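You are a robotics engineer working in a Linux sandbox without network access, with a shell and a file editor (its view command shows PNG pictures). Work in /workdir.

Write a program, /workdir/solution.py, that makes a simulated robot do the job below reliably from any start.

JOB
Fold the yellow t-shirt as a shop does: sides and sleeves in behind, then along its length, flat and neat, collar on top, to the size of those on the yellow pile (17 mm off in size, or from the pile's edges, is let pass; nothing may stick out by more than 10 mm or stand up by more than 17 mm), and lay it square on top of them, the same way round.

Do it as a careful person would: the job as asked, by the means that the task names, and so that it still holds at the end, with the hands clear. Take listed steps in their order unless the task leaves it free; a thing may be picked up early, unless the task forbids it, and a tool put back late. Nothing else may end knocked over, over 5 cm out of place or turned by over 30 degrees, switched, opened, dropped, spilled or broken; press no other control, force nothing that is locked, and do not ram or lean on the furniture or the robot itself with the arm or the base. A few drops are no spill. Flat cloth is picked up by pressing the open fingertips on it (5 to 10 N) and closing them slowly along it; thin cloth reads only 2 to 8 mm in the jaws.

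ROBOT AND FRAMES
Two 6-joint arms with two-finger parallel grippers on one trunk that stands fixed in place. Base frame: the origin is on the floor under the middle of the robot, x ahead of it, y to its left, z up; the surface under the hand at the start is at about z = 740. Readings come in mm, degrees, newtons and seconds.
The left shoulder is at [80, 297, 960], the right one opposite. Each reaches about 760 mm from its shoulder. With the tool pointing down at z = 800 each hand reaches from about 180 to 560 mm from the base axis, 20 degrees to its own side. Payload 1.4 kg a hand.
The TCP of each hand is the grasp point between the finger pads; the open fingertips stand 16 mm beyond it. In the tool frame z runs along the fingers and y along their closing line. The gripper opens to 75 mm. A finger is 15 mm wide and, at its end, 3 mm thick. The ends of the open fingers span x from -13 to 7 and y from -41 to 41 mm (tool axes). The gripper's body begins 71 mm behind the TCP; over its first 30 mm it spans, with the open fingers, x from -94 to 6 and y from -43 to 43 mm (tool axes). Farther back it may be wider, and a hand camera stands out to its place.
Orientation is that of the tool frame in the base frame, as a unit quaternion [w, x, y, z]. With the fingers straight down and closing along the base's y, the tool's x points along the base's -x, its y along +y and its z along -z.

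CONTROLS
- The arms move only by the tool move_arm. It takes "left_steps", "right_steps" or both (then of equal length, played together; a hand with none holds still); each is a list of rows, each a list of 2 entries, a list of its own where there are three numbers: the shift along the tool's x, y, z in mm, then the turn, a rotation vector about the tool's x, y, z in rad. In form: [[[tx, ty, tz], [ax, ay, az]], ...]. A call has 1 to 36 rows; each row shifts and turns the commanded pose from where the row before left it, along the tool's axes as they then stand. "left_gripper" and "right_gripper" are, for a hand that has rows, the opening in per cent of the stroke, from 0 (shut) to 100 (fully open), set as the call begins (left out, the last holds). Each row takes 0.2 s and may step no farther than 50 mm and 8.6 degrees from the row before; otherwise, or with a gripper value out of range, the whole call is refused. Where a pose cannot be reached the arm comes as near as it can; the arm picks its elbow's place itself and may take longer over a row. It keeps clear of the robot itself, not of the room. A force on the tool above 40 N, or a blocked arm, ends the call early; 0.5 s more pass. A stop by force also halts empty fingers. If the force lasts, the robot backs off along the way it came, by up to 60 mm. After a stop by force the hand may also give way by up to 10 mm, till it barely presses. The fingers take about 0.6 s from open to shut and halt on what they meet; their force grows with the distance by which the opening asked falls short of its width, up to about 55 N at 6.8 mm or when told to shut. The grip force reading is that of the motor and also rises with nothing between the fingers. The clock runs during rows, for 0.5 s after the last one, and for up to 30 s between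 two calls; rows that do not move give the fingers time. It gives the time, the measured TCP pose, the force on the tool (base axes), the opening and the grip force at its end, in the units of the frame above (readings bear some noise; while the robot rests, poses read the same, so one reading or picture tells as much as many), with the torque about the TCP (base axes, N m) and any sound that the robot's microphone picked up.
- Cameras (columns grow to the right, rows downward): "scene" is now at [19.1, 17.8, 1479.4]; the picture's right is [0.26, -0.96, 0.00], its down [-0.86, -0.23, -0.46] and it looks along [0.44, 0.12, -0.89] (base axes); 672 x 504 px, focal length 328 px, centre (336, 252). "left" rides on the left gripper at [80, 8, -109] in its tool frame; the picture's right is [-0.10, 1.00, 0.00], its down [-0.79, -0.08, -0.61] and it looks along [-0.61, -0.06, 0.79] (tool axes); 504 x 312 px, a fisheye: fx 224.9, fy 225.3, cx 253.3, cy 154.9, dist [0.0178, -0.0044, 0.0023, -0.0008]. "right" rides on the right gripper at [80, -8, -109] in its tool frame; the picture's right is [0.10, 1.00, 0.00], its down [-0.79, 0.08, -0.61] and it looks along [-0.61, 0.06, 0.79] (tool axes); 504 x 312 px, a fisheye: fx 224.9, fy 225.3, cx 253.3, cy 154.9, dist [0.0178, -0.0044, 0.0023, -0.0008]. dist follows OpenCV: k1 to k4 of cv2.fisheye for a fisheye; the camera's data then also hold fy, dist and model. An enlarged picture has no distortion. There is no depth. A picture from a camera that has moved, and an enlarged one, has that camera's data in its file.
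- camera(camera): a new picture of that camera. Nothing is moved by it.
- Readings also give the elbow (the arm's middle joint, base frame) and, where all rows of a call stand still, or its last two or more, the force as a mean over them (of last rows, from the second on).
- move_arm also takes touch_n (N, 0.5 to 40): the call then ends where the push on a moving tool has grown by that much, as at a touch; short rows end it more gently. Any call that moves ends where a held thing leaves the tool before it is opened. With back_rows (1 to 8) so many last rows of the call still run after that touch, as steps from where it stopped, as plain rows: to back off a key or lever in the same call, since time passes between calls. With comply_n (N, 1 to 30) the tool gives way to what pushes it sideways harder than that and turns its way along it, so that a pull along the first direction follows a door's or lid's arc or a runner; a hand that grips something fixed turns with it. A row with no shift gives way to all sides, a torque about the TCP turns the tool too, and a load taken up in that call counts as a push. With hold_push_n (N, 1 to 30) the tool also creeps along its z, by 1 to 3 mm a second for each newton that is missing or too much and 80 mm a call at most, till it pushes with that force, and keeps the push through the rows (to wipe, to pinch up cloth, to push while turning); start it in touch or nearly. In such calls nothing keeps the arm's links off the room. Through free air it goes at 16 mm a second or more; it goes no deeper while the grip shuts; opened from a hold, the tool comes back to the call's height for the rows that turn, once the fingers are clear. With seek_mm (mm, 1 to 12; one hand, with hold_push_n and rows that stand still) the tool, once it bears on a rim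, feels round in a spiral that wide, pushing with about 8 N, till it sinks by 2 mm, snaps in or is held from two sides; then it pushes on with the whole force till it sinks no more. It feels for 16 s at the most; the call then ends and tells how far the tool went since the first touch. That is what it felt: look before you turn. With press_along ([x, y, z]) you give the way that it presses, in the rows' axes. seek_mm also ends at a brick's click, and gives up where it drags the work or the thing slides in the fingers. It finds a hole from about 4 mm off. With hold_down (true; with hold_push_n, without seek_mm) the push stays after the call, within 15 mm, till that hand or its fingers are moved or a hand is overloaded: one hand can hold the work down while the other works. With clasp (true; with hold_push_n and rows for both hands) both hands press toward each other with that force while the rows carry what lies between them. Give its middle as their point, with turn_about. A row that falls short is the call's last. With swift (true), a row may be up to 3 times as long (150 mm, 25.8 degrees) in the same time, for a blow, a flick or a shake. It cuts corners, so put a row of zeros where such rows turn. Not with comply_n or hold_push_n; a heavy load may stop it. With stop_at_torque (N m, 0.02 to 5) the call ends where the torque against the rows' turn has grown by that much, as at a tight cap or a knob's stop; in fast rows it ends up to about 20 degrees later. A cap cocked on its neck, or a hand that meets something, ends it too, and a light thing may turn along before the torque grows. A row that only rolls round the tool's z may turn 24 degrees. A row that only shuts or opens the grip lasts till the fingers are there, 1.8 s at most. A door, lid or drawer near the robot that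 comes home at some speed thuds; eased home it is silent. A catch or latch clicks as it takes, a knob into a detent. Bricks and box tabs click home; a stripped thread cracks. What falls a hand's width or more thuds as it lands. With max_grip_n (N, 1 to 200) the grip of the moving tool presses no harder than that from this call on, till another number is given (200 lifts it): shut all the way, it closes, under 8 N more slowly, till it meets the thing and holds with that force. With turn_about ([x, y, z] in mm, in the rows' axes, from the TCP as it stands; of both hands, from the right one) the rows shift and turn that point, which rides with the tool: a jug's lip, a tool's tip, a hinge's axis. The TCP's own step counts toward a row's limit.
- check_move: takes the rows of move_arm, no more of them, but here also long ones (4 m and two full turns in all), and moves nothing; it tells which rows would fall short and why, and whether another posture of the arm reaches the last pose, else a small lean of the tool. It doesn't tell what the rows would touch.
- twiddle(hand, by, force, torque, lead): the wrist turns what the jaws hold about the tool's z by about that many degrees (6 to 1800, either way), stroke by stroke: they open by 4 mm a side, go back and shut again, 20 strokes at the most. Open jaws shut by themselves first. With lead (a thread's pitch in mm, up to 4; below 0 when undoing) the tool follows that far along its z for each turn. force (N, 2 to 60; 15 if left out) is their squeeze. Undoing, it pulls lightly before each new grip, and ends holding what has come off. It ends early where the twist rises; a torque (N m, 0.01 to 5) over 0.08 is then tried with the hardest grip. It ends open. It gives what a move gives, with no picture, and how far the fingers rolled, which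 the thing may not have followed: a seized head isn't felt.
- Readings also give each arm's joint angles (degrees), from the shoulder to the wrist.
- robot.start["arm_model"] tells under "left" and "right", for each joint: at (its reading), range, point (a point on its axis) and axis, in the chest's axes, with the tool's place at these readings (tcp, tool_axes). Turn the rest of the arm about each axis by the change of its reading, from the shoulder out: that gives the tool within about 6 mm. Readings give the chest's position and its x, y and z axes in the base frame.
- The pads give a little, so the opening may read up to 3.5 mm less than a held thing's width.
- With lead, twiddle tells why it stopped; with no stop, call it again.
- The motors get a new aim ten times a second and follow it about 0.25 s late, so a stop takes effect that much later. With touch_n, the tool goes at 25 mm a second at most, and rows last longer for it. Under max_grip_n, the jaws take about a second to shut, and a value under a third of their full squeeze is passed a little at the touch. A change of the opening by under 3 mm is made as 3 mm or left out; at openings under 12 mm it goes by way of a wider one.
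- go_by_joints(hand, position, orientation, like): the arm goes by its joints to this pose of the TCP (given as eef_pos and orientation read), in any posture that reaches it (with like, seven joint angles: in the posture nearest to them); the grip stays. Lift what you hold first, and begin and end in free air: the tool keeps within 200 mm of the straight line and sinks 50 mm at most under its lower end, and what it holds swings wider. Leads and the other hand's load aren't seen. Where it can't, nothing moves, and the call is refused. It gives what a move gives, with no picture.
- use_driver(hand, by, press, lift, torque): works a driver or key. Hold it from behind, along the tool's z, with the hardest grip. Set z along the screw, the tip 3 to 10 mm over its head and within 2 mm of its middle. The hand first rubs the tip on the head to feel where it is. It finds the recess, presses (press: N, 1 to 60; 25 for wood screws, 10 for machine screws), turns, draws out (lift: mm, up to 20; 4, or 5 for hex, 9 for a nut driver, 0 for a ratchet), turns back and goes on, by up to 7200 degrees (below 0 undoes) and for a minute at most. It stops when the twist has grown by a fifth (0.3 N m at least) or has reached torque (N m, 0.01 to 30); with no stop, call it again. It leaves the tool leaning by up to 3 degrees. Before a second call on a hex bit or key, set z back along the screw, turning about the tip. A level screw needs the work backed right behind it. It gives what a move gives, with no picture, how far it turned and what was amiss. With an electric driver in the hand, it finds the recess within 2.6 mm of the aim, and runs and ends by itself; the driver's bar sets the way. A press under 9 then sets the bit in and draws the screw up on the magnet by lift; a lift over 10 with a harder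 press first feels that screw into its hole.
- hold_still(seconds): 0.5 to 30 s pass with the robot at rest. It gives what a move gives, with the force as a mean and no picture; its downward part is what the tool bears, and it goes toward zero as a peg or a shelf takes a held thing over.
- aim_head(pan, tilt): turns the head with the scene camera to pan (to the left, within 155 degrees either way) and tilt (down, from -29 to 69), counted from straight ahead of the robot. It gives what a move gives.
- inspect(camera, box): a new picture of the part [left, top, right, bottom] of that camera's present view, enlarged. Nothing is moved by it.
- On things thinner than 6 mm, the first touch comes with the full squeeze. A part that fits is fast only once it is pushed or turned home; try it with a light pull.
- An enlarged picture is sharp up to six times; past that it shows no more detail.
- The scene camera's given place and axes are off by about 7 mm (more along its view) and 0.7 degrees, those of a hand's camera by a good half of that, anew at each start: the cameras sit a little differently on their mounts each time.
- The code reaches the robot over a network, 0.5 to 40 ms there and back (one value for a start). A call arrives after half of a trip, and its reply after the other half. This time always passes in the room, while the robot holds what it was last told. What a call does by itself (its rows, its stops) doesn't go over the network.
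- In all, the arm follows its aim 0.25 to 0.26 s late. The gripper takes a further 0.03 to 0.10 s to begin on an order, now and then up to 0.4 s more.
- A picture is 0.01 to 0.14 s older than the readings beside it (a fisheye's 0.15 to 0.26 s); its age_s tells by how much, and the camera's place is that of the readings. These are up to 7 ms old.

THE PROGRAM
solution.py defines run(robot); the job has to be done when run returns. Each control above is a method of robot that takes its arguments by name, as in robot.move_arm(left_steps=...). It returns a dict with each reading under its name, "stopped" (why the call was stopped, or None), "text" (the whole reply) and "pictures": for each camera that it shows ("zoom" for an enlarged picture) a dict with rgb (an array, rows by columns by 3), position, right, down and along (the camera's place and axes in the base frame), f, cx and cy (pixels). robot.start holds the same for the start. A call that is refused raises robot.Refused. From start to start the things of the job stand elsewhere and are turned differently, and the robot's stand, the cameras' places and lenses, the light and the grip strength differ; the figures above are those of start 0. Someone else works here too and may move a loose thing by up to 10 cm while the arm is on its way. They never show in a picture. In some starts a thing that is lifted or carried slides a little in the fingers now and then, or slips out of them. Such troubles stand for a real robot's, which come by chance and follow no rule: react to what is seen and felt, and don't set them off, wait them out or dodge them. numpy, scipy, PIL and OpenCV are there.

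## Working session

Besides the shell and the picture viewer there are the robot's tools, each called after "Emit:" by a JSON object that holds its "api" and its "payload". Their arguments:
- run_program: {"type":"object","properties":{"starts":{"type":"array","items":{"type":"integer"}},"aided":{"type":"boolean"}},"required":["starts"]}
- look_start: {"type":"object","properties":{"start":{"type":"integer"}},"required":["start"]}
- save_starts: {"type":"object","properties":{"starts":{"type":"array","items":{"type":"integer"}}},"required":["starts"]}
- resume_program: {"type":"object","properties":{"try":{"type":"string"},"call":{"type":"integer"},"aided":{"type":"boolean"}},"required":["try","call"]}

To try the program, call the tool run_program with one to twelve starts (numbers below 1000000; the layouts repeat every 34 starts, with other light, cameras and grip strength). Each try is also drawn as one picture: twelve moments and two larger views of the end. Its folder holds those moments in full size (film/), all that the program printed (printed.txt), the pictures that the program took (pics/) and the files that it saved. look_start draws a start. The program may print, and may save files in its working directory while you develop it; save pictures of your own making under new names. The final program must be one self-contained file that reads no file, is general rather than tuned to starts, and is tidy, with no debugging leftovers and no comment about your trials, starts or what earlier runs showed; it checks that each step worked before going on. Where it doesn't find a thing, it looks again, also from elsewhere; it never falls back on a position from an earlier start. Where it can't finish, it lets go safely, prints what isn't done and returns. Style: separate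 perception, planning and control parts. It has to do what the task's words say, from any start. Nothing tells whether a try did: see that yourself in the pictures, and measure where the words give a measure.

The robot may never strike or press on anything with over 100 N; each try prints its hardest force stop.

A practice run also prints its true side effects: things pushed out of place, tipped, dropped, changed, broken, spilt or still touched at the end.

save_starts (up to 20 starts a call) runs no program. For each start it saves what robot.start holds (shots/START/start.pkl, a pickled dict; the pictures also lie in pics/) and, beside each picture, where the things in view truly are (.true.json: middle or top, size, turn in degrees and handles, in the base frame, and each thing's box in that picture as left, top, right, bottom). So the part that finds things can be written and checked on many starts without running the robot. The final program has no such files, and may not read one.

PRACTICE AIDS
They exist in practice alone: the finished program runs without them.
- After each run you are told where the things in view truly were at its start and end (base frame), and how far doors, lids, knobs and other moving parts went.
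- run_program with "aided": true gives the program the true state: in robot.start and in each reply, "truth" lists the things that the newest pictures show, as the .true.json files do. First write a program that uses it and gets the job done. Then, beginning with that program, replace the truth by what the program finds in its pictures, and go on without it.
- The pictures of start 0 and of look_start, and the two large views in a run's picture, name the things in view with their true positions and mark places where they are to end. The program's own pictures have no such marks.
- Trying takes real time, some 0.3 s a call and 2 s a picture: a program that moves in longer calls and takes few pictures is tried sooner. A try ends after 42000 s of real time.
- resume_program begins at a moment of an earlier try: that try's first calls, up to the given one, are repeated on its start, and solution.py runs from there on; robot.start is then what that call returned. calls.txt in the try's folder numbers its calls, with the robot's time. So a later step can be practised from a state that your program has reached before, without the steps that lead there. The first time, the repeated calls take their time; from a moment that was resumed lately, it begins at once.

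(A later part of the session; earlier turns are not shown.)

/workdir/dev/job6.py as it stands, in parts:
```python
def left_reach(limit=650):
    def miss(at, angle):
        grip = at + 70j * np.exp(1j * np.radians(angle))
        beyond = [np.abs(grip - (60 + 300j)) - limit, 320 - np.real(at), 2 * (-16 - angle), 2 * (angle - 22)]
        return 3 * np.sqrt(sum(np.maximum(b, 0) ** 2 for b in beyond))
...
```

```bash
cd /workdir/dev; cat kin.py ctl.py dbg.py
```

```text
# ---------------------------------------------------------------- kinematics

HANDS = ("left", "right")
OTHER = {"left": "right", "right": "left"}
UP = np.array([0.0, 0.0, 1.0])
TIP = np.array([-2.0, 0.0, 16.0])          # middle of the fingers' ends, tool axes
TIP_HALF_WIDTH = 8.0
PLATE = np.array([[-120.0, -415.0, 820.0], [163.0, 415.0, 882.0]])      # the slab that carries the arms
JOINT_LIMITS = np.radians([[-130, 130], [-60, 105], [34, 152], [-81, 81], [12, 168], [-112, 112]])
# Balls (link, x, y, z, radius) that hold an arm: upper arm, forearm, wrist and hand, each in its own axes.
ARM_BALLS = np.array([[0, 0, 0, 0, 50], [0, 65, 0, 2, 44], [0, 132, 0, 0, 50], [0, 201, 0, 0, 48], [0, 280, 0, 2, 60],
                      [1, 61, 0, 26, 46], [1, 31, 0, 58, 85], [1, 115, 0, 10, 40], [1, 162, 0, 0, 30],
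                      [1, 211, 0, 18, 42], [1, 250, 0, -22, 39], [2, 14, 0, -2, 49], [2, 96, 0, 24, 35],
                      [3, 85, 0, -118, 18], [3, 40, 0, -115, 10], [3, -85, 53, -64, 15], [3, -85, -53, -64, 15],
                      [3, -46, 0, -159, 32], [3, -44, 0, -100, 35], [3, -15, 45, -48, 15], [3, -15, -45, -48, 15],
                      [3, -3, 30, 0, 10], [3, -3, -30, 0, 10]])
ARM_GAP = 38.0
JOINT_STEP = 0.25
# Balls (x, y, z, radius; tool axes) round the camera, the gripper's body and the wrist.
HAND_BALLS = np.array([[80, 0, -109, 27], [40, 0, -115, 12], [-88, 37, -80, 10], [-88, -37, -80, 10],
                       [0, 37, -80, 10], [0, -37, -80, 10], [-44, 0, -140, 45], [-44, 0, -205, 52],
                       [-3, 25, 0, 24], [-3, -25, 0, 24]], float)


def turn_matrix(axis, angle):
    return cv2.Rodrigues(np.asarray(axis, float) * angle)[0]


def quaternion_matrix(q):
    return Rot.from_quat([q[1], q[2], q[3], q[0]]).as_matrix()


def cross(a, b):
    return a[..., [1, 2, 0]] * b[..., [2, 0, 1]] - a[..., [2, 0, 1]] * b[..., [1, 2, 0]]


def ball_gaps(a, b):
    return np.linalg.norm(a[:, None] - b[None], axis=2) - ARM_BALLS[:, 4, None] - ARM_BALLS[:, 4]


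@dataclass
class Goal:
    """Where the fingertips are to be, and how the hand should stand (degrees).

    The jaws close across the heading. Lean points the fingers along the heading, tilt points them to its left.
    Slack 0 holds tilt and heading fast, slack 1 lets them yield to the reach; the lean always yields.
    """
    tip: np.ndarray
    heading: float
    lean: float = 0.0
    tilt: float = 0.0
    slack: float = 0.0
    floor: float = TABLE_Z

    def toward(self, other, share):
        return Goal(*(a + (b - a) * share for a, b in zip(astuple(self), astuple(other))))

    def but(self, shift=(0, 0, 0), **changes):
        return replace(self, tip=self.tip + np.asarray(shift, float), **changes)


class Chain:
    """One arm's joints and links."""

    JOINTS = [0, 1, 3, 4, 5, 6]

    def __init__(self, start, hand):
        model = start["arm_model"][hand]
        chest_axes, chest = np.array(start["chest axes"]), np.array(start["chest position"])
        self.zero = np.radians(np.array(model["at"])[self.JOINTS])
        self.points = np.array(model["point"])[self.JOINTS] @ chest_axes + chest
        axes = np.array(model["axis"])[self.JOINTS] @ chest_axes
        self.axes = axes / np.linalg.norm(axes, axis=1, keepdims=True)
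        self.tcp = np.array(start[hand + "_eef_pos"], float)
        self.tool = quaternion_matrix(start[hand + "_orientation"])
        self.shift, self.offsets = np.zeros(3), np.zeros(6)
        self.side = 1 if hand == "left" else -1
        self.caution = 0            # raised to keep farther from the joints' ends and from the other arm

    def forward(self, q, shift=0.0):
        """TCP, tool axes, and a point on and the axis of each joint."""
        turn, place, points, axes = np.eye(3), np.zeros(3) + shift, [], []
        for axis, point, angle in zip(self.axes, self.points, q - self.zero):
            points.append(turn @ point + place)
            axes.append(turn @ axis)
            turn = turn @ turn_matrix(axis, angle)
            place = points[-1] - turn @ point
        return turn @ self.tcp + place, turn @ self.tool, np.array(points), np.array(axes)

    def tip(self, q):
        tcp, tool, _, _ = self.forward(q, self.shift)
        return tcp + tool @ TIP - UP * TIP_HALF_WIDTH * abs(tool[2, 0])

    def goal(self, q, near_heading):
        """The goal that this posture fulfils."""
        tool = self.forward(q)[1]
        heading = np.degrees(np.arctan2(-tool[0, 1], tool[1, 1]))
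        heading = near_heading + (heading - near_heading + 180) % 360 - 180
        return Goal(self.tip(q), heading, np.degrees(np.arctan2(-tool[2, 0], -tool[2, 2])),
                    np.degrees(np.arcsin(tool[2, 1])))

    def balls(self, q):
        """Centres of the ARM_BALLS, as the robot itself reckons them."""
        tcp, tool, points, axes = self.forward(q - self.offsets)
        along = np.diff(points[1:5], axis=0)
        along /= np.linalg.norm(along, axis=1, keepdims=True)
        frames = np.r_[np.stack([along, np.tile(axes[1], (3, 1)), cross(along, axes[1])], -1), [tool]]
        link = ARM_BALLS[:, 0]
        return np.r_[points[1:4], [tcp]][link] + np.einsum("kij,kj->ki", frames[link], ARM_BALLS[:, 1:4])

    def _errors(self, q, goal, other, before):
        """Weighted misses of the goal, of the joint limits and of the clearances, and their slopes."""
        tcp, tool, points, axes = self.forward(q, self.shift)
        ahead, left = np.r_[direction(goal.heading), 0], np.r_[direction(goal.heading + 90), 0]
        end = tcp + tool @ TIP
        misses = [(end - UP * TIP_HALF_WIDTH * abs(tool[2, 0]) - goal.tip) / 0.3]
        slopes = [cross(axes, end - points).T / 0.3]
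        tilt, lean = np.radians(goal.tilt), np.radians(goal.lean)
        upright = UP * np.cos(tilt) - left * np.sin(tilt)
        beside = ahead * np.cos(lean) + upright * np.sin(lean)
        for axis, normal, give in ((tool[:, 1], upright, 0.7 + 14 * goal.slack), (tool[:, 1], ahead, 3 + 12 * goal.slack),
                                   (tool[:, 2], beside, 15)):
            misses.append([axis @ normal / np.radians(give)])
            slopes.append([cross(axes, axis) @ normal / np.radians(give)])
        beyond = q - self.offsets - np.clip(q - self.offsets, *(JOINT_LIMITS + self.caution * np.radians([3, -3])).T)
        if before is not None:
            beyond += q - np.clip(q, before - JOINT_STEP, before + JOINT_STEP)
        misses.append(beyond / 0.005)
        slopes.append(np.diag(beyond != 0) / 0.005)
        centres = tcp + HAND_BALLS[:, :3] @ tool.T
        off_plate = centres - np.clip(centres, *PLATE)
        off_plate[~off_plate.any(1)] = (1e-3, 0, 0)
        span = np.linalg.norm(off_plate, axis=1)
        for centre, (_, _, z, radius), offset, gap in zip(centres, HAND_BALLS, off_plate, span):
            over_floor = centre[2] - goal.floor - radius - 10 if z < 0 else 0.0
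            for room, way in ((over_floor, UP), (gap - radius - 20, offset / gap)):
                if room < 0:
                    misses.append([room])
                    slopes.append([cross(axes, centre - points) @ way])
        if other is not None:
            own = self.balls(q)
            gaps = ball_gaps(own, other) - 12 * self.caution
            for i in np.nonzero(gaps.min(1) < ARM_GAP)[0]:
                way = own[i] - other[gaps[i].argmin()]
                moving = np.arange(6) < (2, 3, 4, 6)[ARM_BALLS[i, 0]]
                misses.append([(gaps[i].min() - ARM_GAP) / 2])
                slopes.append([cross(axes, own[i] - points) @ way / np.linalg.norm(way) * moving / 2])
        return np.concatenate(misses), np.vstack(slopes)

    def guess(self, goal):
        """A rough posture for the goal."""
        base = self.points[0]
        toward = bearing(goal.tip - base)
        roll = (goal.heading - toward + 180) % 360 - 180
        return np.radians([toward * np.sign(self.axes[0, 2]), 35, 95, 40, 90, np.clip(roll, -105, 105) * self.side])

    def solve(self, goal, q=None, other=None, before=None):
        """The posture that best meets the goal, and its miss (under 10 is good).

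        It keeps clear of the other arm's balls, and within one row's step of the posture before.
        """
        q = self.guess(goal) if q is None else q
        misses, slopes = self._errors(q, goal, other, before)
        damping = 2.0
        for _ in range(60):
            step = -np.linalg.solve(slopes.T @ slopes + damping * np.eye(6), slopes.T @ misses)
            step *= min(1.0, 0.15 / (np.abs(step).max() + 1e-12))
            q = q + step
            misses, slopes = self._errors(q, goal, other, before)
            if np.abs(step).max() < 3e-4:
                break
            damping *= 1.18
        return q, float(misses @ misses)


def solve_both(chains, goals, postures, steady=False):
    """Postures for the hands that have goals, clear of each other; the worst miss; and the gap between the arms."""
    before, postures, misses = postures if steady else {}, dict(postures), {}
    for hand, goal in goals.items():
        postures[hand], misses[hand] = chains[hand].solve(goal, postures.get(hand), None, before.get(hand))
    for _ in range(4):
        balls = {hand: chains[hand].balls(postures[hand]) for hand in HANDS}
        gap = ball_gaps(*balls.values()).min()
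        if gap - 12 * chains["left"].caution > ARM_GAP - 4:
            break
        for hand, goal in goals.items():
            free = postures[hand]
            best, misses[hand] = chains[hand].solve(goal, free, balls[OTHER[hand]], before.get(hand))
            postures[hand] = best if len(goals) == 1 or _ > 0 or hand != next(iter(goals)) else (best + free) / 2
            balls[hand] = chains[hand].balls(postures[hand])
    return postures, max(misses.values()), float(ball_gaps(*balls.values()).min())

# ---------------------------------------------------------------- control

FRICTION = np.radians([0.33, 1.0, 1.15, 1.85, 1.2, 1.5])     # how far each joint trails its command
STIFFNESS = np.array([80, 80, 80, 10, 10, 10.0])              # N m for each radian that a joint is held back
FINGER_POINT = np.array([5.5, 2.5, 16.0])                     # the finger's point as the hand camera sees it, jaws shut
ROW_MM, ROW_RAD = 48.0, np.radians(8.3)
STROKE = 75.0


class Arm:
    """One arm: what it was told, what it reads, and what the pictures say about its true place."""

    def __init__(self, start, hand):
        self.hand, self.chain = hand, Chain(start, hand)
        # joint offsets (6), base shift (2), camera shift (3) and turn (3) on its mount
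        self.errors = np.zeros(14)
        self.doubt = np.diag(np.r_[np.radians([0.9, 1.5, 1.5, 2.2, 1.6, 2.3]), 6, 6, 4, 4, 5, [0.006] * 3] ** 2)
        self.seen_at = None
        self.read(start)
        self.command, self.lead, self.goal = self.pose, np.zeros(6), self.chain.goal(self.q, 0.0)

    def read(self, reply):
        self.joints = np.radians(np.array(reply[self.hand + "_joint angles"])[Chain.JOINTS])
        self.pose = np.array(reply[self.hand + "_eef_pos"]), quaternion_matrix(reply[self.hand + "_orientation"])
        self.force = np.array(reply[self.hand + "_contact_force"])
        self.opening = reply[self.hand + "_opening"]

    @property
    def q(self):
        """The joints as they truly stand."""
        return self.joints + self.errors[:6]

    @property
    def tip(self):
        return self.chain.tip(self.q)

    def friction(self, q):
        """The friction grows at the shoulder with the reach."""
        reach = np.linalg.norm((self.chain.tip(q) - self.chain.points[0])[:2])
        return FRICTION * np.r_[1, 1 + 0.0027 * max(reach - 200, 0), 1 + 0.0004 * max(reach - 200, 0), 1, 1, 1]

    def bend(self, q, force):
        """How far the command must lie beyond this posture for the fingertips to push with the force."""
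        tcp, tool, points, axes = self.chain.forward(q)
        return cross(axes, tcp + tool @ TIP - points) @ force / 1000 / STIFFNESS

    def commands(self, postures, force):
        """Poses to command so that the joints, for all their friction, pass through these true postures."""
        now, lead, poses, told = self.q, self.lead, [], []
        for q in postures:
            way, band = q - now, self.friction(q)
            moves = np.abs(way) > np.radians(0.13)
            keeps = (lead * way > 0) & (np.abs(lead) > 0.6 * band) & (np.abs(lead) < 1.6 * band) & (len(postures) <= 4)
            lead = np.where(moves & ~keeps, np.sign(way) * band, lead)
            now = np.where(moves, q, now)
            told.append(now - self.errors[:6] + lead + self.bend(now, force))
            poses.append(self.chain.forward(told[-1])[:2])
        return poses, told

    def halted(self):
        """A stop has made the measured pose the commanded one."""
        self.command, self.lead = self.pose, np.zeros(6)
        self.goal = replace(self.chain.goal(self.q, self.goal.heading), slack=self.goal.slack)

    def _camera_at(self, camera, errors):
        """The hand camera's true pose if the arm had these errors."""
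        read_tcp, read_tool, _, _ = self.chain.forward(self.joints)
        tcp, tool, _, _ = self.chain.forward(self.joints + errors[:6], np.r_[errors[6:8], 0])
        true = copy.copy(camera)
        true.position = tcp + tool @ (read_tool.T @ (camera.position - read_tcp) + errors[8:11])
        true.axes = tool @ Rot.from_rotvec(errors[11:]).as_matrix() @ read_tool.T @ camera.axes
        return true

    def true_camera(self, camera):
        return self._camera_at(camera, self.errors)

    def _slopes(self, measure):
        steps = np.diag(np.sqrt(np.diag(self.doubt)) * 0.01)
        here = measure(self.errors)
        return here, np.array([(measure(self.errors + s) - here) / s.sum() for s in steps]).T

    def _accept(self, errors, doubt):
        self.errors, self.doubt = errors, (doubt + doubt.T) / 2
        self.chain.shift, self.chain.offsets = np.r_[errors[6:8], 0], errors[:6]

    def learn_fingers(self, camera):
        """Where the camera sits on its mount, from where it sees the empty fingers' points."""
        for side in (-1, 1):
            point = (FINGER_POINT + (0, self.opening / 2, 0)) * (1, side, 1)

            def pixel(errors):
                tcp, tool, _, _ = self.chain.forward(self.joints + errors[:6], np.r_[errors[6:8], 0])
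                return self._camera_at(camera, errors).project(tcp + tool @ point)

            expected, slopes = self._slopes(pixel)
            seen = fingertip_pixel(camera, expected)
            spread = slopes @ self.doubt @ slopes.T + 1.5 ** 2 * np.eye(2)
            if seen is not None and (seen - expected) @ np.linalg.solve(spread, seen - expected) < 14:
                gain = self.doubt @ slopes.T @ np.linalg.inv(spread)
                self._accept(self.errors + gain @ (seen - expected), self.doubt - gain @ slopes @ self.doubt)

    def learn_touch(self, z, error=1.5):
        """The fingertips rest on something at height z."""
        def height(errors):
            return self.chain.tip(self.joints + errors[:6])[2:]

        expected, slopes = self._slopes(height)
        spread = slopes @ self.doubt @ slopes.T + error ** 2
        gain = self.doubt @ slopes.T / spread
        note(f"  {self.hand} touch: off {expected[0] - z:.1f} sd {np.sqrt(spread[0, 0]):.1f}")
        self._accept(self.errors + gain @ (z - expected), self.doubt - gain @ slopes @ self.doubt)

    def learn_place(self, camera, grid, field, z=CLOTH_Z):
        """Where the arm truly is, from cloth edges that the scene camera has mapped. False if they don't match."""
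        if self.seen_at is not None:
            moved = min(np.abs(self.joints - self.seen_at).max() / 0.4, 1.0)
            self.doubt[:6, :6] += np.eye(6) * np.radians(0.08 + 0.25 * moved) ** 2
        self.seen_at = self.joints
        pivot, true = self.tip, self.true_camera(camera)

        def move(errors):
            other = self._camera_at(camera, errors)
            turn = other.axes @ true.axes.T
            return np.r_[other.position - pivot - turn @ (true.position - pivot), Rot.from_matrix(turn).as_rotvec()]

        _, slopes = self._slopes(move)
        prior = slopes @ self.doubt @ slopes.T
        change, posterior, share, count = register(true, grid, field, prior, pivot, z)
        surprise = change @ np.linalg.solve(prior, change)
        note(f"  {self.hand} sees: change {change[:3].round(1)} {np.degrees(change[3:]).round(1)} share {share:.2f} n {count} surprise {surprise:.0f}")
        if share < 0.45 or count < 80 or surprise > 70:
            return False
        gain = self.doubt @ slopes.T @ np.linalg.inv(prior)
        self._accept(self.errors + gain @ change, self.doubt - gain @ (prior - posterior) @ gain.T)
        return True


class Motion:
    """Moves both arms together along planned postures."""

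    def __init__(self, robot):
        self.robot = robot
        self.arms = {hand: Arm(robot.start, hand) for hand in HANDS}
        self.chains = {hand: arm.chain for hand, arm in self.arms.items()}
        self.stopped, self.fell_short = None, False

    def _read(self, reply):
        for arm in self.arms.values():
            arm.read(reply)
        self.reply = reply

    def _call(self, rows, opening=None, **options):
        for hand in rows:
            options[hand + "_steps"] = rows[hand]
            if opening is not None:
                options[hand + "_gripper"] = 100 * opening / STROKE
        self._read(self.robot.move_arm(**options))
        self.stopped = self.reply["stopped"]
        if self.stopped:
            note(f"  STOP {self.stopped}")
            for hand in rows:
                self.arms[hand].halted()

    def _find_command(self, hands):
        """After a row fell short the commanded pose is unknown; a stop at the slightest push makes it the measured one."""
        for way in (1, -1, 1):
            self._call({hand: [[(self.arms[hand].pose[1].T @ UP * way * 6).tolist(), [0, 0, 0]]] * 3 for hand in hands},
                       touch_n=0.5)
            if self.stopped:
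                return
        for hand in hands:
            self.arms[hand].halted()

    def follow(self, postures, opening=None, rest=0, forces=None):
        """Play lists of true postures, one a row; opening is in mm. Gives the reason if it ended early."""
        count = max(len(way) for way in postures.values()) + rest
        forces = forces or {hand: np.zeros(3) for hand in postures}
        plans = {hand: self.arms[hand].commands(list(way) + [way[-1]] * (count - len(way)), forces[hand])
                 for hand, way in postures.items()}
        rows, last = [], {hand: self.arms[hand].command for hand in plans}
        for i in range(count):
            steps = {hand: (poses[i][0] - last[hand][0], Rot.from_matrix(last[hand][1].T @ poses[i][1]).as_rotvec())
                     for hand, (poses, _) in plans.items()}
            parts = int(max(max(np.linalg.norm(s) / ROW_MM, np.linalg.norm(t) / ROW_RAD) for s, t in steps.values())) + 1
            for _ in range(parts):
                row = {}
                for hand, (shift, turn) in steps.items():
                    place, tool = last[hand]
                    last[hand] = place + shift / parts, tool @ Rot.from_rotvec(turn / parts).as_matrix()
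                    row[hand] = [(tool.T @ shift / parts).tolist(), (turn / parts).tolist()], last[hand], plans[hand][1][i]
                rows.append(row)
        for first in range(0, len(rows), 36):
            chunk = rows[first:first + 36]
            self._call({hand: [row[hand][0] for row in chunk] for hand in plans}, opening)
            reason = self.stopped or next((text for key, text in self.reply.items() if "hand out of reach" in key), None)
            self.fell_short = bool(reason and not self.stopped)
            if reason:
                if self.fell_short:
                    note(f"  SHORT {[k[:5] for k in self.reply if 'out of reach' in k]} {reason}")
                    self._find_command(plans)
                return reason
            for hand in plans:
                arm = self.arms[hand]
                _, arm.command, told = chunk[-1][hand]
                band = 1.6 * arm.friction(arm.q)
                arm.lead = np.clip(told - arm.joints - arm.bend(arm.q, forces[hand]), -band, band)
        return None

    def postures(self):
        return {hand: arm.q for hand, arm in self.arms.items()}

    def glide(self, route, step=25.0, opening=None, rest=0, forces=None):
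        """Move the fingertips through a list of {hand: goal}, in straight lines of `step` mm a row."""
        rows, starts = [], {hand: self.arms[hand].goal for hand in route[0]}
        for ends in route:
            length = max(max(np.linalg.norm(ends[h].tip - starts[h].tip) / step,
                             np.abs(np.subtract(astuple(ends[h])[1:4], astuple(starts[h])[1:4])).max() / 6) for h in ends)
            count = max(1, int(np.ceil(length - 0.05)))
            rows += [{h: starts[h].toward(ends[h], i / count) for h in ends} for i in range(1, count + 1)]
            starts = ends
        for caution in range(3):
            postures, now, worst = {hand: [] for hand in starts}, self.postures(), (0,)
            for chain in self.chains.values():
                chain.caution = caution
            for row in rows:
                now, miss, gap = solve_both(self.chains, row, now, steady=True)
                for hand in row:
                    postures[hand].append(now[hand])
                if miss > worst[0]: worst = (miss, gap, " ".join(f"{h[0]} {row[h].tip.round()} q {np.degrees(now[h]).round()}" for h in row))
            if worst[0] > 15: note("  hard goal miss %.0f gap %.0f %s" % worst)
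            for hand, goal in starts.items():
                self.arms[hand].goal = goal
            reason = self.follow(postures, opening, rest, forces)
            if not (reason and self.fell_short):
                break
            rows = rows[np.argmin([sum(np.linalg.norm(g.tip - self.arms[h].tip) for h, g in row.items()) for row in rows]):]
        for chain in self.chains.values():
            chain.caution = 0
        return reason

    def clearance(self, postures):
        """The least gap between the two arms in these postures."""
        return ball_gaps(*(arm.chain.balls(postures.get(hand, arm.q)) for hand, arm in self.arms.items())).min()

    def travel(self, goals, opening=None):
        """Swing to the goals together, or one arm after the other where that keeps them farther apart."""
        ends, _, _ = solve_both(self.chains, goals, {h: q for h, q in self.postures().items() if h not in goals})

        def gap(order):
            at, least = {}, 40.0
            for hands in order:
                for share in np.linspace(0.1, 1, 10):
                    at.update({h: self.arms[h].q + share * (ends[h] - self.arms[h].q) for h in hands})
                    least = min(least, self.clearance(at))
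            return least - 5 * len(order)

        order = max([[tuple(goals)]] + ([[("left",), ("right",)], [("right",), ("left",)]] if len(goals) > 1 else []), key=gap)
        if gap(order) < 25: note(f"  travel {order} gap {gap(order):.0f}")
        for hands in order:
            reason = self.swing({hand: ends[hand] for hand in hands}, opening)
            if reason:
                return reason
            for hand in hands:
                self.arms[hand].goal = goals[hand]
        return None

    def swing(self, ends, opening=None, clear=850.0):
        """Go by the joints to these postures, with the empty fingertips kept high on the way."""
        count = 2
        for hand, end in ends.items():
            arm = self.arms[hand]
            poses = [arm.chain.forward(q)[:2] for q in np.linspace(arm.q, end, 9)]
            count = max(count, *(8 * max(np.linalg.norm(b[0] - a[0]) / 40, Rot.from_matrix(a[1].T @ b[1]).magnitude() / 0.125)
                                 for a, b in zip(poses, poses[1:])))
        count, postures = int(np.ceil(count)), {}
        for hand, end in ends.items():
            arm, way = self.arms[hand], []
            heights = arm.tip[2], arm.chain.tip(end)[2]
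            for i, q in enumerate(np.linspace(arm.q, end, count + 1)[1:-1], 1):
                goal = arm.chain.goal(q, 0.0)
                height = min(clear, heights[0] + 25 * i, heights[1] + 25 * (count - i))
                way.append(arm.chain.solve(goal.but(UP * max(height - goal.tip[2], 0), slack=0.3), q)[0])
            postures[hand] = way + [end]
        return self.follow(postures, opening)

    def bear(self, loads):
        """Press straight down with so many newtons, from where the fingertips rest."""
        for hand, load in loads.items():
            arm = self.arms[hand]
            band = arm.friction(arm.q)
            arm.lead = np.clip(arm.bend(arm.q, -UP * load), -band / 2, band / 2)
        return self.follow({hand: [self.arms[hand].q] for hand in loads}, forces={hand: -UP * load for hand, load in loads.items()})

    def grip(self, hands, opening, **options):
        """Set the jaws and leave the arms as they are."""
        self._call({hand: [[[0, 0, 0], [0, 0, 0]]] for hand in hands}, opening, **options)
        return self.stopped

import os, time, pickle, json
_T0 = time.time()
START = int(os.getcwd().split("start")[-1].split("_")[0]) if "start" in os.path.basename(os.getcwd()) else 0
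VAR = START // 34
np.set_printoptions(precision=1, suppress=True, linewidth=170)
def note(text):
    with open("log.txt", "a") as f: f.write(text + "\n")
def state(m, tag, hands=("left", "right")):
    s = f"[{tag}] t={m.reply['t']:.1f} real={time.time()-_T0:.0f} gap={m.clearance({}):.0f}"
    for h in hands:
        a = m.arms[h]; g = a.chain.goal(a.q, a.goal.heading)
        s += f"\n    {h[0]} tip={a.tip.round(1)} e={(a.tip-a.goal.tip).round(1)} h/l/t={g.heading:.0f}/{g.lean:.0f}/{g.tilt:.0f} F={a.force} o={a.opening}"
    note(s)
def keep(name, view, frame, polys=(), z=745, u=(-60, 500), v=(-280, 280)):
    U, V = np.meshgrid(np.arange(u[1], u[0], -1.0), np.arange(v[1], v[0], -1.0), indexing="ij")
    px = view.cameras[-1].project(np.dstack([frame.at(U, V), np.full(U.shape, z)])).astype(np.float32)
    im = cv2.remap(view.cameras[-1].rgb, px[..., 0], px[..., 1], cv2.INTER_LINEAR)
    for poly in polys:
        l = frame.local(poly)
        for a, b in zip(l, np.roll(l, -1, 0)):
            for p in np.linspace(a, b, max(2, int(np.linalg.norm(a - b) / 6))): cv2.circle(im, (int(round(v[1] - p[1])), int(round(u[1] - p[0]))), 1, (0, 0, 255), -1)
    cv2.imwrite(f"top_{name}.png", im[..., ::-1])
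def rect(frame, u0, u1, half=94.5): return frame.at(np.array([u0, u0, u1, u1], float), np.array([half, -half, -half, half]))
```

```bash
cd /workdir/dev; sed -i 's/320 - np.real(at), 2 \* (-16/265 - np.real(at), 2 * (-16/' job6.py; ./mk.sh per2.py job2.py job5.py job6.py p14.py; cat /tmp/fk.sh; /tmp/fk.sh 150 2>&1 | tail -5; cat per.py per2.py
```

```text
#!/bin/sh
cd /workdir/dev
for s in "$@"; do echo "== $s"; python3 fake.py $s 2>&1 | tail -3; grep -E "hard|heading |travel|SHORT| push |^[0-9]:|roll|pair|path|hold" /tmp/fake_start$s/log.txt | sed -E 's/^([0-9]:).*/\1/' | cut -c1-200; done
1:
2:
3:
4:
5:

# ---------------------------------------------------------------- perception

TABLE_Z = 740.0
CLOTH_Z = 742.0


class Camera:
    """A picture with its lens and its pose in the base frame."""

    def __init__(self, picture):
        self.rgb = picture["rgb"]
        self.position = np.array(picture["position"], float)
        axes = np.array([picture["right"], picture["down"], picture["along"]], float).T
        self.axes = Rot.from_matrix(axes).as_matrix()
        self.focal = np.array([picture["f"], picture.get("fy", picture["f"])], float)
        self.centre = np.array([picture["cx"], picture["cy"]], float) - 0.5
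        self.dist = np.array(picture["dist"]) if picture.get("model") == "fisheye" else None

    def moved(self, change, pivot=None):
        """The camera shifted by change[:3] (mm) and turned by change[3:] (rad) about the pivot."""
        other = copy.copy(self)
        turn = Rot.from_rotvec(change[3:]).as_matrix()
        pivot = self.position if pivot is None else pivot
        other.position = pivot + turn @ (self.position - pivot) + change[:3]
        other.axes = turn @ self.axes
        return other

    def _bend(self, angle):
        return 1 + sum(k * angle ** (2 * i + 2) for i, k in enumerate(self.dist))

    def project(self, points):
        local = (np.asarray(points, float) - self.position) @ self.axes
        if self.dist is None:
            return self.centre + self.focal * local[..., :2] / local[..., 2:]
        radius = np.linalg.norm(local[..., :2], axis=-1, keepdims=True) + 1e-9
        angle = np.arctan2(radius, local[..., 2:])
        return self.centre + self.focal * local[..., :2] / radius * angle * self._bend(angle)

    def local_rays(self, pixels):
        flat = (np.asarray(pixels, float) - self.centre) / self.focal
        if self.dist is None:
            rays = np.concatenate([flat, np.ones_like(flat[..., :1])], -1)
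            return rays / np.linalg.norm(rays, axis=-1, keepdims=True)
        radius = np.linalg.norm(flat, axis=-1, keepdims=True) + 1e-9
        angle = radius
        for _ in range(5):
            angle = radius / self._bend(angle)
        return np.concatenate([flat / radius * np.sin(angle), np.cos(angle)], -1)

    def hit(self, local_rays, z):
        """Where rays meet the level plane at height z."""
        rays = local_rays @ self.axes.T
        return self.position[:2] + rays[..., :2] * (z - self.position[2]) / np.minimum(rays[..., 2:], -0.02)


def yellowness(rgb):
    """Green against blue with the tone curve undone, so that sun and shade read alike."""
    level = cv2.GaussianBlur(rgb.astype(np.float32), (0, 0), 0.8)
    light = np.log((level + 6) / (268 - level))
    return light[..., 1] - light[..., 2]


class Grid:
    """A view from above: rows run against x, columns against y."""

    def __init__(self, x_range=(60, 960), y_range=(-760, 700), cell=1.5):
        self.x1, self.y1, self.cell = x_range[1], y_range[1], cell
        self.xy = np.stack(np.meshgrid(np.arange(x_range[1], x_range[0], -cell),
                                       np.arange(y_range[1], y_range[0], -cell), indexing="ij"), -1)

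    def index(self, xy):
        """(column, row) of base-frame points."""
        xy = np.asarray(xy, float)
        return np.stack([self.y1 - xy[..., 1], self.x1 - xy[..., 0]], -1) / self.cell

    def point(self, index):
        index = np.asarray(index, float) * self.cell
        return np.stack([self.x1 - index[..., 1], self.y1 - index[..., 0]], -1)

    def render(self, camera, image, z):
        pixels = camera.project(np.dstack([self.xy, np.full(self.xy.shape[:2], z)])).astype(np.float32)
        return cv2.remap(image, pixels[..., 0], pixels[..., 1], cv2.INTER_LINEAR)

    def fill(self, polygon):
        mask = np.zeros(self.xy.shape[:2], np.uint8)
        cv2.fillPoly(mask, [np.round(self.index(polygon) * 16).astype(np.int32)], 1, shift=4)
        return mask

    def sample(self, image, xy):
        at = self.index(xy)
        return ndimage.map_coordinates(image, [at[..., 1], at[..., 0]], order=1, mode="nearest")

    def distance(self, mask):
        """Signed distance (mm) to the edge of the mask, below zero inside."""
        mask = mask.astype(np.uint8)
        outside = cv2.distanceTransform(1 - mask, cv2.DIST_L2, cv2.DIST_MASK_PRECISE)
        inside = cv2.distanceTransform(mask, cv2.DIST_L2, cv2.DIST_MASK_PRECISE)
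        return cv2.GaussianBlur((outside - inside + mask - 0.5) * self.cell, (0, 0), 1.0)


def direction(degrees):
    return np.array([np.cos(np.radians(degrees)), np.sin(np.radians(degrees))])


def bearing(way):
    return float(np.degrees(np.arctan2(way[1], way[0])))


class Frame:
    """A place on the table: u runs from hem to collar, v to the left of that."""

    def __init__(self, origin, angle):
        self.origin, self.angle = np.array(origin, float), float(angle)
        self.u, self.v = direction(angle), direction(angle + 90)

    def at(self, u, v):
        return self.origin + np.multiply.outer(u, self.u) + np.multiply.outer(v, self.v)

    def local(self, xy):
        return (np.asarray(xy) - self.origin) @ np.array([self.u, self.v]).T


# Half the outline of the flat shirt, (u, v) in mm from the middle of the hem.
HALF_OUTLINE = np.array([(0, 164.5), (259, 165), (261, 169), (251, 195), (252, 204), (330, 256), (339, 255),
                         (363, 216), (388, 170), (406, 127), (430, 65), (442, 53), (433, 42), (428, 22), (427, 0)])
OUTLINE = np.vstack([HALF_OUTLINE, HALF_OUTLINE[-2::-1] * (1, -1)])


def cloth_level(yellow, where):
    """The yellowness half way between the table's and the cloth's."""
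    values = yellow[where]
    level = 0.8
    for _ in range(3):
        if (values > level).sum() < 50 or (values < level).sum() < 50:
            break
        level = (np.median(values[values > level]) + np.median(values[values < level])) / 2
    return float(np.clip(level, 0.55, 1.15))


def edge_rays(camera):
    """Rays (camera axes) to the places where cloth meets table, leaving out the dark robot."""
    yellow = yellowness(camera.rgb)
    bright = cv2.GaussianBlur(camera.rgb.max(2).astype(np.float32), (0, 0), 0.8)
    level = cloth_level(yellow, bright > 70)
    cloth = yellow > level
    if not (cloth & (bright > 70)).any():
        return np.zeros((0, 3))
    dark = bright < 0.5 * np.percentile(bright[cloth & (bright > 70)], 25)
    usable = ~ndimage.binary_dilation(dark, iterations=4)
    pixels = []
    for axis, (a, b) in enumerate(((np.s_[:, :-1], np.s_[:, 1:]), (np.s_[:-1], np.s_[1:]))):
        rows, columns = np.nonzero((cloth[a] != cloth[b]) & usable[a])
        found = np.c_[columns, rows].astype(float)
        first, second = yellow[a][rows, columns], yellow[b][rows, columns]
        found[:, axis] += (level - first) / (second - first)
        pixels.append(found)
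    return camera.local_rays(np.vstack(pixels))


def register(camera, grid, field, prior, pivot=None, z=CLOTH_Z):
    """Move the camera till the cloth edges that it sees lie on those of the distance field.

    Returns the move, its covariance, and the share and number of edge points that then agree.
    """
    rays = edge_rays(camera)
    rays = rays[(rays @ camera.axes.T)[:, 2] < -0.15]
    rays = rays[np.abs(grid.sample(field, camera.hit(rays, z))) < 80]
    rays = rays[::max(1, len(rays) // 500)]
    change = np.zeros(6)
    if len(rays) < 30:
        return change, prior, 0.0, 0
    steps = np.diag([0.3] * 3 + [0.001] * 3)
    belief = np.linalg.inv(prior)
    for width in (40, 30, 20, 14, 10, 7, 5, 4, 3, 2.5, 2, 2, 2):
        gap = grid.sample(field, camera.moved(change, pivot).hit(rays, z))
        slope = np.array([(grid.sample(field, camera.moved(change + s, pivot).hit(rays, z)) - gap) / s.sum()
                          for s in steps]).T
        noise = np.maximum(np.linalg.norm(slope[:, 3:], axis=1) / camera.focal[0], 1.0)
        weight = 1 / (1 + (gap / noise / width) ** 2) ** 2 / noise ** 2 / (4 * width ** 2)
        normal = slope.T @ (weight[:, None] * slope) + belief
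        change -= np.linalg.solve(normal, slope.T @ (weight * gap) + belief @ change)
    agree = np.abs(gap) < 2.5 * noise
    return change, np.linalg.inv(normal), float(agree.mean()), int(agree.sum())


def fingertip_pixel(camera, expected):
    """The point of the dark finger near the expected pixel, or None where it doesn't stand out."""
    column, row = np.round(expected).astype(int)
    left, top = column - 24, row - 24
    window = cv2.GaussianBlur(camera.rgb.max(2).astype(np.float32), (0, 0), 0.7)[top:top + 60, left:left + 49]
    finger, ground = np.percentile(window[-15:], 10), np.percentile(window[:8], 10)
    if ground < 1.7 * finger + 10:
        return None
    labels, count = ndimage.label(window < (finger + ground) / 2)
    if not labels[-1].any():
        return None
    rows, columns = np.nonzero(labels == np.bincount(labels[-1])[1:].argmax() + 1)
    point = rows <= rows.min() + 2
    if rows.min() < 3 or point.sum() > 24:
        return None
    return np.array([columns[point].mean() + left, rows.min() + top])


class View:
    """What the scene camera shows of the table, seen from above."""

    def __init__(self, cameras, z=CLOTH_Z):
        self.grid, self.cameras = Grid(), cameras
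        self.cloth = self.mask(z)

    def image(self, make, z):
        """One top view from all pictures; later, closer ones lie over earlier ones."""
        merged = None
        for camera in self.cameras:
            layer = self.grid.render(camera, make(camera.rgb), z)
            seen = self.grid.render(camera, np.ones(camera.rgb.shape[:2], np.float32), z) > 0.999
            if merged is None:
                merged = layer
            merged[seen] = layer[seen]
        return merged

    def mask(self, z):
        """Yellow cloth, as if all of it lay at height z."""
        yellow = self.image(yellowness, z)
        colour = cv2.GaussianBlur(self.image(lambda rgb: rgb.astype(np.float32), z), (0, 0), 2)
        lit = colour.max(2) > 45
        mask = (yellow > cloth_level(yellow, lit)) & lit & (colour[..., 1] > 0.56 * colour[..., 0])
        return ndimage.binary_fill_holes(ndimage.binary_opening(mask, iterations=2))

    def blob(self, near, z=None):
        """The patch of cloth that covers most of the given polygon, or None."""
        labels, _ = ndimage.label(self.cloth if z is None else self.mask(z))
        counts = np.bincount(labels[self.grid.fill(near) > 0], minlength=2)[1:]
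        return labels == counts.argmax() + 1 if counts.max() > 500 else None

    def contour(self, mask):
        contours, _ = cv2.findContours(mask.astype(np.uint8), cv2.RETR_EXTERNAL, cv2.CHAIN_APPROX_NONE)
        return self.grid.point(max(contours, key=len)[:, 0])


def find_flat_shirt(view):
    """The frame of the spread-out shirt and the share of its outline that is seen, by template search."""
    grid, step = view.grid, 4
    coarse = cv2.resize(view.cloth.astype(np.float32), None, fx=1 / step, fy=1 / step, interpolation=cv2.INTER_AREA)
    size = 60
    coarse = cv2.copyMakeBorder(coarse, size, size, size, size, cv2.BORDER_CONSTANT) - 0.5
    best = (-np.inf,)
    for angle in range(-180, 180, 4):
        shape = Frame((0, 0), angle).at(OUTLINE[:, 0] - 220, OUTLINE[:, 1])
        body = np.zeros((2 * size + 1, 2 * size + 1), np.uint8)
        cv2.fillPoly(body, [np.round(size - shape[:, ::-1] / (grid.cell * step)).astype(np.int32)], 1)
        rim = cv2.dilate(body, np.ones((7, 7), np.uint8)) - body
        _, score, _, place = cv2.minMaxLoc(cv2.matchTemplate(coarse, body - rim.astype(np.float32), cv2.TM_CCORR))
        best = max(best, (score, angle, place))
    _, angle, place = best
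    middle = grid.point((np.array(place) + 0.5) * step)
    return fit_outline(view, Frame(middle - 220 * direction(angle), angle), OUTLINE)


def fit_outline(view, frame, outline, mask=None):
    """Shift and turn the frame till the outline lies on the cloth's edge; also gives the share that does."""
    field = view.grid.distance(view.cloth if mask is None else mask)
    points = along_outline(outline, 5)

    def gaps(x):
        return view.grid.sample(field, Frame(x[:2], x[2]).at(*points.T))

    x = np.r_[frame.origin, frame.angle]
    for width in (12, 4):
        x = least_squares(gaps, x, loss="cauchy", f_scale=width, x_scale=[1, 1, 0.2], diff_step=None).x
    return Frame(x[:2], x[2]), float((np.abs(gaps(x)) < 8).mean())


def patch(view, mask, frame, u_range=(-60, 520), v_range=(-300, 300)):
    """The mask resampled in the frame's own axes, a millimetre a cell, with the u and v of its rows and columns."""
    u, v = np.arange(*u_range, dtype=float), np.arange(*v_range, dtype=float)
    return view.grid.sample(mask.astype(np.float32), frame.at(*np.meshgrid(u, v, indexing="ij"))) > 0.5, u, v


def side_edge(view, mask, frame, side, u_range):
    """u and v along the cloth's left (side 1) or right (side -1) edge."""
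    cells, u, v = patch(view, mask, frame, u_range)
    rows = cells.any(1)
    return u[rows], side * np.where(cells[rows], side * v, -np.inf).max(1)


def end_edge(view, mask, frame, end, v_range):
    """v and u along the cloth's collar-side (end 1) or hem-side (end -1) edge."""
    cells, u, v = patch(view, mask, frame, v_range=v_range)
    columns = cells.any(0)
    return v[columns], end * np.where(cells[:, columns].T, end * u, -np.inf).max(1)


def line_fit(x, y):
    """Slope and offset of a line through the points, little swayed by bumps."""
    fit = np.polyfit(x, y, 1)
    for _ in range(5):
        fit = np.polyfit(x, y, 1, w=1 / np.hypot(1, (y - np.polyval(fit, x)) / 3))
    return fit


def square_up(view, mask, frame, length):
    """The frame moved onto a folded piece: u along its side edges, the origin in the middle of its near end."""
    for _ in range(2):
        left, right = (line_fit(*side_edge(view, mask, frame, side, (20, length - 45))) for side in (1, -1))
        slope, offset = (left + right) / 2
        frame = Frame(frame.at(0, offset), frame.angle + np.degrees(np.arctan(slope)))
        frame = Frame(frame.at(np.median(end_edge(view, mask, frame, -1, (-70, 70))[1]), 0), frame.angle)
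    return frame


def along_outline(outline, spacing):
    return np.vstack([np.linspace(a, b, max(1, int(np.linalg.norm(b - a) / spacing)), endpoint=False)
                      for a, b in zip(outline, np.roll(outline, -1, 0))])


def outward_normals(ring, reach):
    tangent = np.roll(ring, -reach, 0) - np.roll(ring, reach, 0)
    area = (ring[:, 0] * np.roll(ring[:, 1], -1) - ring[:, 1] * np.roll(ring[:, 0], -1)).sum()
    return np.sign(area) * tangent[:, ::-1] * (1, -1) / (np.linalg.norm(tangent, axis=1, keepdims=True) + 1e-9)


class Shape:
    """An outline bent smoothly onto the cloth's edge: tells where each point of the pattern has got to."""

    KNOTS = np.array([(u, v) for u in (0, 110, 220, 330, 440) for v in (-260, -130, 0, 130, 260)], float)
    FREEDOM = np.r_[40, 25, 25, [9] * len(KNOTS)]

    def __init__(self, edge, frame, outline):
        self.start, self.weights = frame, np.zeros((len(self.FREEDOM), 2))
        points, edge = along_outline(outline, 5), frame.local(edge)
        edge_normals, basis = outward_normals(edge, 4)[::3], self._basis(points)
        edge = edge[::3]
        for width in (30, 30, 20, 20, 14, 10, 10, 7, 7, 5, 5, 4, 4):
            bent = points + basis @ self.weights
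            normals = outward_normals(bent, 1)
            ours, theirs = np.c_[bent, width * normals], np.c_[edge, width * edge_normals]
            i = np.r_[np.arange(len(bent)), cKDTree(ours).query(theirs)[1]]
            j = np.r_[cKDTree(theirs).query(ours)[1], np.arange(len(edge))]
            gaps = np.linalg.norm(edge[j] - bent[i], axis=1)
            trust = 1 / (1 + (gaps / width) ** 2) / width
            ways = np.vstack([normals[i], 0.15 * normals[i, ::-1] * (1, -1)]) * np.tile(trust, 2)[:, None]
            rows = (np.tile(basis[i], (2, 1))[:, :, None] * ways[:, None]).reshape(len(ways), -1)
            wanted = (np.tile(edge[j] - points[i], (2, 1)) * ways).sum(1)
            self.weights = np.linalg.solve(rows.T @ rows + 4 * np.eye(rows.shape[1]), rows.T @ wanted).reshape(-1, 2)
        self.share = float((gaps < 8).mean())
        self.strain = float(np.abs(self.weights[1:]).max())
        middle = self.at(np.array([0.0, 430.0]), np.zeros(2))
        self.frame = Frame(middle[0], frame.angle + bearing(np.diff(frame.local(middle), axis=0)[0]))

    def _basis(self, points):
        bumps = np.exp(-((points[..., None, :] - self.KNOTS) ** 2).sum(-1) / (2 * 110 ** 2))
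        return np.concatenate([np.ones_like(points[..., :1]), (points - (220, 0)) / 200, bumps], -1) * self.FREEDOM

    def at(self, u, v):
        points = np.stack([u, v], -1).astype(float)
        return self.start.at(*(points + self._basis(points) @ self.weights).T)

PILE_LENGTH, PILE_WIDTH, PILE_Z = 229.0, 189.0, 773.0
# Half the outline of a folded shirt, (u, v) in mm from the middle of its fold.
HALF_FOLDED = np.array([(0, 0), (1, 50), (9, 85), (25, 91), (200, 91), (204, 88), (213, 62), (221, 50), (214, 38), (210, 0)])
FOLDED = np.vstack([HALF_FOLDED, HALF_FOLDED[-2:0:-1] * (1, -1)])


def centred(middle, angle, length):
    return Frame(np.asarray(middle, float) - length / 2 * direction(angle), angle)


def match_outline(grid, evidence, outline, angles):
    """The frame in which the outline holds most of the evidence and has least of it around."""
    step, size, middle = 4, 60, outline[:, 0].max() / 2
    coarse = cv2.resize(evidence.astype(np.float32), None, fx=1 / step, fy=1 / step, interpolation=cv2.INTER_AREA)
    coarse = cv2.copyMakeBorder(coarse, size, size, size, size, cv2.BORDER_CONSTANT, value=-0.5)
    best = (-np.inf,)
    for angle in angles:
        shape = Frame((0, 0), angle).at(outline[:, 0] - middle, outline[:, 1])
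        body = np.zeros((2 * size + 1, 2 * size + 1), np.uint8)
        cv2.fillPoly(body, [np.round(size - shape[:, ::-1] / (grid.cell * step)).astype(np.int32)], 1)
        rim = cv2.dilate(body, np.ones((7, 7), np.uint8)) - body
        _, score, _, place = cv2.minMaxLoc(cv2.matchTemplate(coarse, body - rim.astype(np.float32), cv2.TM_CCORR))
        best = max(best, (score, angle, place))
    _, angle, place = best
    return centred(grid.point((np.array(place) + 0.5) * step), angle, 2 * middle)


def seen_at(camera, xy, z, plane):
    """Where points at height z appear in a top view that is drawn for the height of the plane."""
    foot, height = camera.position[:2], camera.position[2]
    return foot + (xy - foot) * (height - plane) / (height - z)


def find_pile(view, shirt):
    """The frame of the pile's top shirt and the share of its outline that is seen; the shirt's polygon is left out."""
    grid, camera, top = view.grid, view.cameras[-1], PILE_Z - 5
    mask = view.mask(top)
    unknown = cv2.dilate(grid.fill(seen_at(camera, shirt, CLOTH_Z, top)), np.ones((9, 9), np.uint8)) > 0
    unknown |= grid.fill(seen_at(camera, PLATE_TOP, PLATE[1, 2], top)) > 0
    frame = match_outline(grid, np.where(unknown, -0.1, mask - 0.5), FOLDED, range(-90, 90, 4))
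    field, points = grid.distance(mask & ~unknown), along_outline(FOLDED, 4)
    facing = ((camera.position[:2] - frame.at(*points.T)) * (outward_normals(points, 3) @ [frame.u, frame.v])).sum(1) > 0
    clear = grid.sample(grid.distance(unknown), frame.at(*points.T)) > 20

    def gaps(x):
        edge = Frame(x[:2], x[2]).at(*points.T)
        edge[facing] = seen_at(camera, edge[facing], TABLE_Z + 4, top)
        return (grid.sample(field, edge) * np.where(facing, 0.3, 1.0))[clear]

    x = np.r_[frame.origin, frame.angle]
    for width in (12, 3):
        x = least_squares(gaps, x, loss="cauchy", f_scale=width, x_scale=[1, 1, 0.4]).x
    return Frame(x[:2], x[2]), float((np.abs(gaps(x)) < 6).mean())


PLATE_TOP = np.array([(-120, -415), (163, -415), (163, 415), (-120, 415)], float)
```

Emit:
{"api": "run_program", "payload": {"starts": [0,39,76,113,150,187,225,261,299,336,372,376], "aided": true}}

```text
start 0: the program ran to its end; ended at 213 s after 115 calls; force stops 1, the hardest at 40 N; side effects: none; picture: runs/021_start0/film.png
truly, at the start (base frame, mm): yellow t-shirt middle [487.0, 161.0, 742.0], its own corners (two of the hem, then the upper outer ends) [[270.0, 345.0, 742.0], [243.0, 13.0, 742.0], [581.0, -100.0, 743.0], [621.0, 403.0, 743.0]], the middle of its top edge [689.0, 145.0, 742.0], 100% lying open; folded yellow t-shirt middle [367.0, -370.0, 771.0], turned -70.0 degrees; folded yellow t-shirt middle [375.0, -361.0, 750.0], turned -72.0 degrees
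truly, at the end (base frame, mm): yellow t-shirt middle [321.0, -225.0, 766.0], its own corners (two of the hem, then the upper outer ends) [[280.0, -105.0, 751.0], [356.0, -141.0, 752.0], [316.0, -101.0, 760.0], [280.0, -266.0, 782.0]], the middle of its top edge [364.0, -223.0, 782.0], 25% lying open; folded yellow t-shirt middle [367.0, -371.0, 771.0], turned -70.0 degrees; folded yellow t-shirt middle [375.0, -361.0, 750.0], turned -72.0 degrees

start 39: the simulator could not run this start; take another

start 76: the program ran to its end; ended at 218 s after 114 calls; force stops 1, the hardest at 40 N; side effects: none; picture: runs/021_start76/film.png
truly, at the start (base frame, mm): yellow t-shirt middle [516.0, 96.0, 742.0], its own corners (two of the hem, then the upper outer ends) [[279.0, 254.0, 742.0], [291.0, -78.0, 742.0], [640.0, -151.0, 743.0], [621.0, 353.0, 743.0]], the middle of its top edge [719.0, 104.0, 742.0], 100% lying open; folded yellow t-shirt middle [396.0, -349.0, 771.0], turned -90.0 degrees; folded yellow t-shirt middle [406.0, -346.0, 750.0], turned -92.0 degrees
truly, at the end (base frame, mm): yellow t-shirt middle [370.0, -193.0, 765.0], its own corners (two of the hem, then the upper outer ends) [[418.0, -215.0, 766.0], [464.0, -141.0, 770.0], [390.0, -159.0, 745.0], [216.0, -185.0, 747.0]], the middle of its top edge [449.0, -131.0, 742.0], 23% lying open; folded yellow t-shirt middle [396.0, -349.0, 771.0], turned -90.0 degrees; folded yellow t-shirt middle [406.0, -346.0, 750.0], turned -92.0 degrees

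start 113: the simulator could not run this start; take another

start 150: the simulator could not run this start; take another

start 187: the simulator could not run this start; take another

start 225: the program crashed; ended at 25 s after 13 calls; force stops 0; side effects: paw tee is still touched; picture: runs/021_start225/film.png
truly, at the start (base frame, mm): yellow t-shirt middle [478.0, -16.0, 742.0], its own corners (two of the hem, then the upper outer ends) [[252.0, 158.0, 742.0], [241.0, -175.0, 742.0], [585.0, -272.0, 743.0], [601.0, 232.0, 743.0]], the middle of its top edge [681.0, -23.0, 742.0], 100% lying open; folded yellow t-shirt middle [310.0, -425.0, 771.0], turned -110.0 degrees; folded yellow t-shirt middle [319.0, -422.0, 750.0], turned -113.0 degrees
truly, at the end (base frame, mm): yellow t-shirt middle [480.0, 139.0, 743.0], its own corners (two of the hem, then the upper outer ends) [[601.0, 373.0, 742.0], [283.0, 315.0, 742.0], [280.0, -39.0, 743.0], [706.0, 154.0, 742.0]], the middle of its top edge [530.0, -47.0, 742.0], 91% lying open; folded yellow t-shirt middle [319.0, -422.0, 750.0], turned -113.0 degrees; folded yellow t-shirt middle [310.0, -425.0, 771.0], turned -110.0 degrees
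Traceback (most recent call last):
  File "solution.py", line 1463, in run
    J.turn(s, T, field)
    ~~~~~~^^^^^^^^^^^^^
  File "solution.py", line 1126, in turn
    m.glide([{h: w[0].but(UP * 10) for h, w in ways.items()}] + [{h: w[i] for h, w in ways.items()} for i in range(1, len(frames))], step=25)
    ~~~~~~~^^^^^^^^^^^^^^^^^^^^^^^^^^^^^^^^^^^^^^^^^^^^^^^^^^^^^^^^^^^^^^^^^^^^^^^^^^^^^^^^^^^^^^^^^^^^^^^^^^^^^^^^^^^^^^^^^^^^^^^^^^^^^^^^^^
  File "solution.py", line 793, in glide
    reason = self.follow(postures, opening, rest, forces)
  File "solution.py", line 754, in follow
    self._call({hand: [row[hand][0] for row in chunk] for hand in plans}, opening)
    ~~~~~~~~~~^^^^^^^^^^^^^^^^^^^^^^^^^^^^^^^^^^^^^^^^^^^^^^^^^^^^^^^^^^^^^^^^^^^^
  File "solution.py", line 717, in _call
    self._read(self.robot.move_arm(**options))
               ~~~~~~~~~~~~~~~~~~~^^^^^^^^^^^
Refused: the controller broke the call off; the robot may have moved

start 261: the simulator could not run this start; take another

start 299: the simulator could not run this start; take another

start 336: the program ran to its end; ended at 204 s after 112 calls; force stops 1, the hardest at 40 N; side effects: none; picture: runs/021_start336/film.png
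truly, at the start (base frame, mm): yellow t-shirt middle [510.0, 132.0, 742.0], its own corners (two of the hem, then the upper outer ends) [[265.0, 277.0, 742.0], [294.0, -54.0, 742.0], [646.0, -110.0, 743.0], [602.0, 393.0, 743.0]], the middle of its top edge [712.0, 149.0, 742.0], 100% lying open; folded yellow t-shirt middle [484.0, -344.0, 771.0], turned -110.0 degrees; folded yellow t-shirt middle [493.0, -341.0, 750.0], turned -113.0 degrees
truly, at the end (base frame, mm): yellow t-shirt middle [437.0, 35.0, 754.0], its own corners (two of the hem, then the upper outer ends) [[518.0, 78.0, 750.0], [530.0, 19.0, 750.0], [463.0, 90.0, 762.0], [398.0, 44.0, 755.0]], the middle of its top edge [540.0, 70.0, 746.0], 29% lying open

start 372: the simulator could not run this start; take another

start 376: the program ran to its end; ended at 203 s after 110 calls; force stops 2, the hardest at 40 N; side effects: none; picture: runs/021_start376/film.png
truly, at the start (base frame, mm): yellow t-shirt middle [530.0, 106.0, 742.0], its own corners (two of the hem, then the upper outer ends) [[266.0, 215.0, 742.0], [343.0, -109.0, 742.0], [700.0, -113.0, 743.0], [584.0, 378.0, 743.0]], the middle of its top edge [727.0, 153.0, 742.0], 100% lying open; folded yellow t-shirt middle [404.0, -302.0, 771.0], turned -103.0 degrees; folded yellow t-shirt middle [414.0, -303.0, 750.0], turned -106.0 degrees
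truly, at the end (base frame, mm): yellow t-shirt middle [399.0, 32.0, 755.0], its own corners (two of the hem, then the upper outer ends) [[499.0, 68.0, 751.0], [486.0, 48.0, 754.0], [471.0, 81.0, 755.0], [336.0, 53.0, 749.0]], the middle of its top edge [502.0, 49.0, 755.0], 25% lying open; folded yellow t-shirt middle [404.0, -302.0, 771.0], turned -103.0 degrees
```

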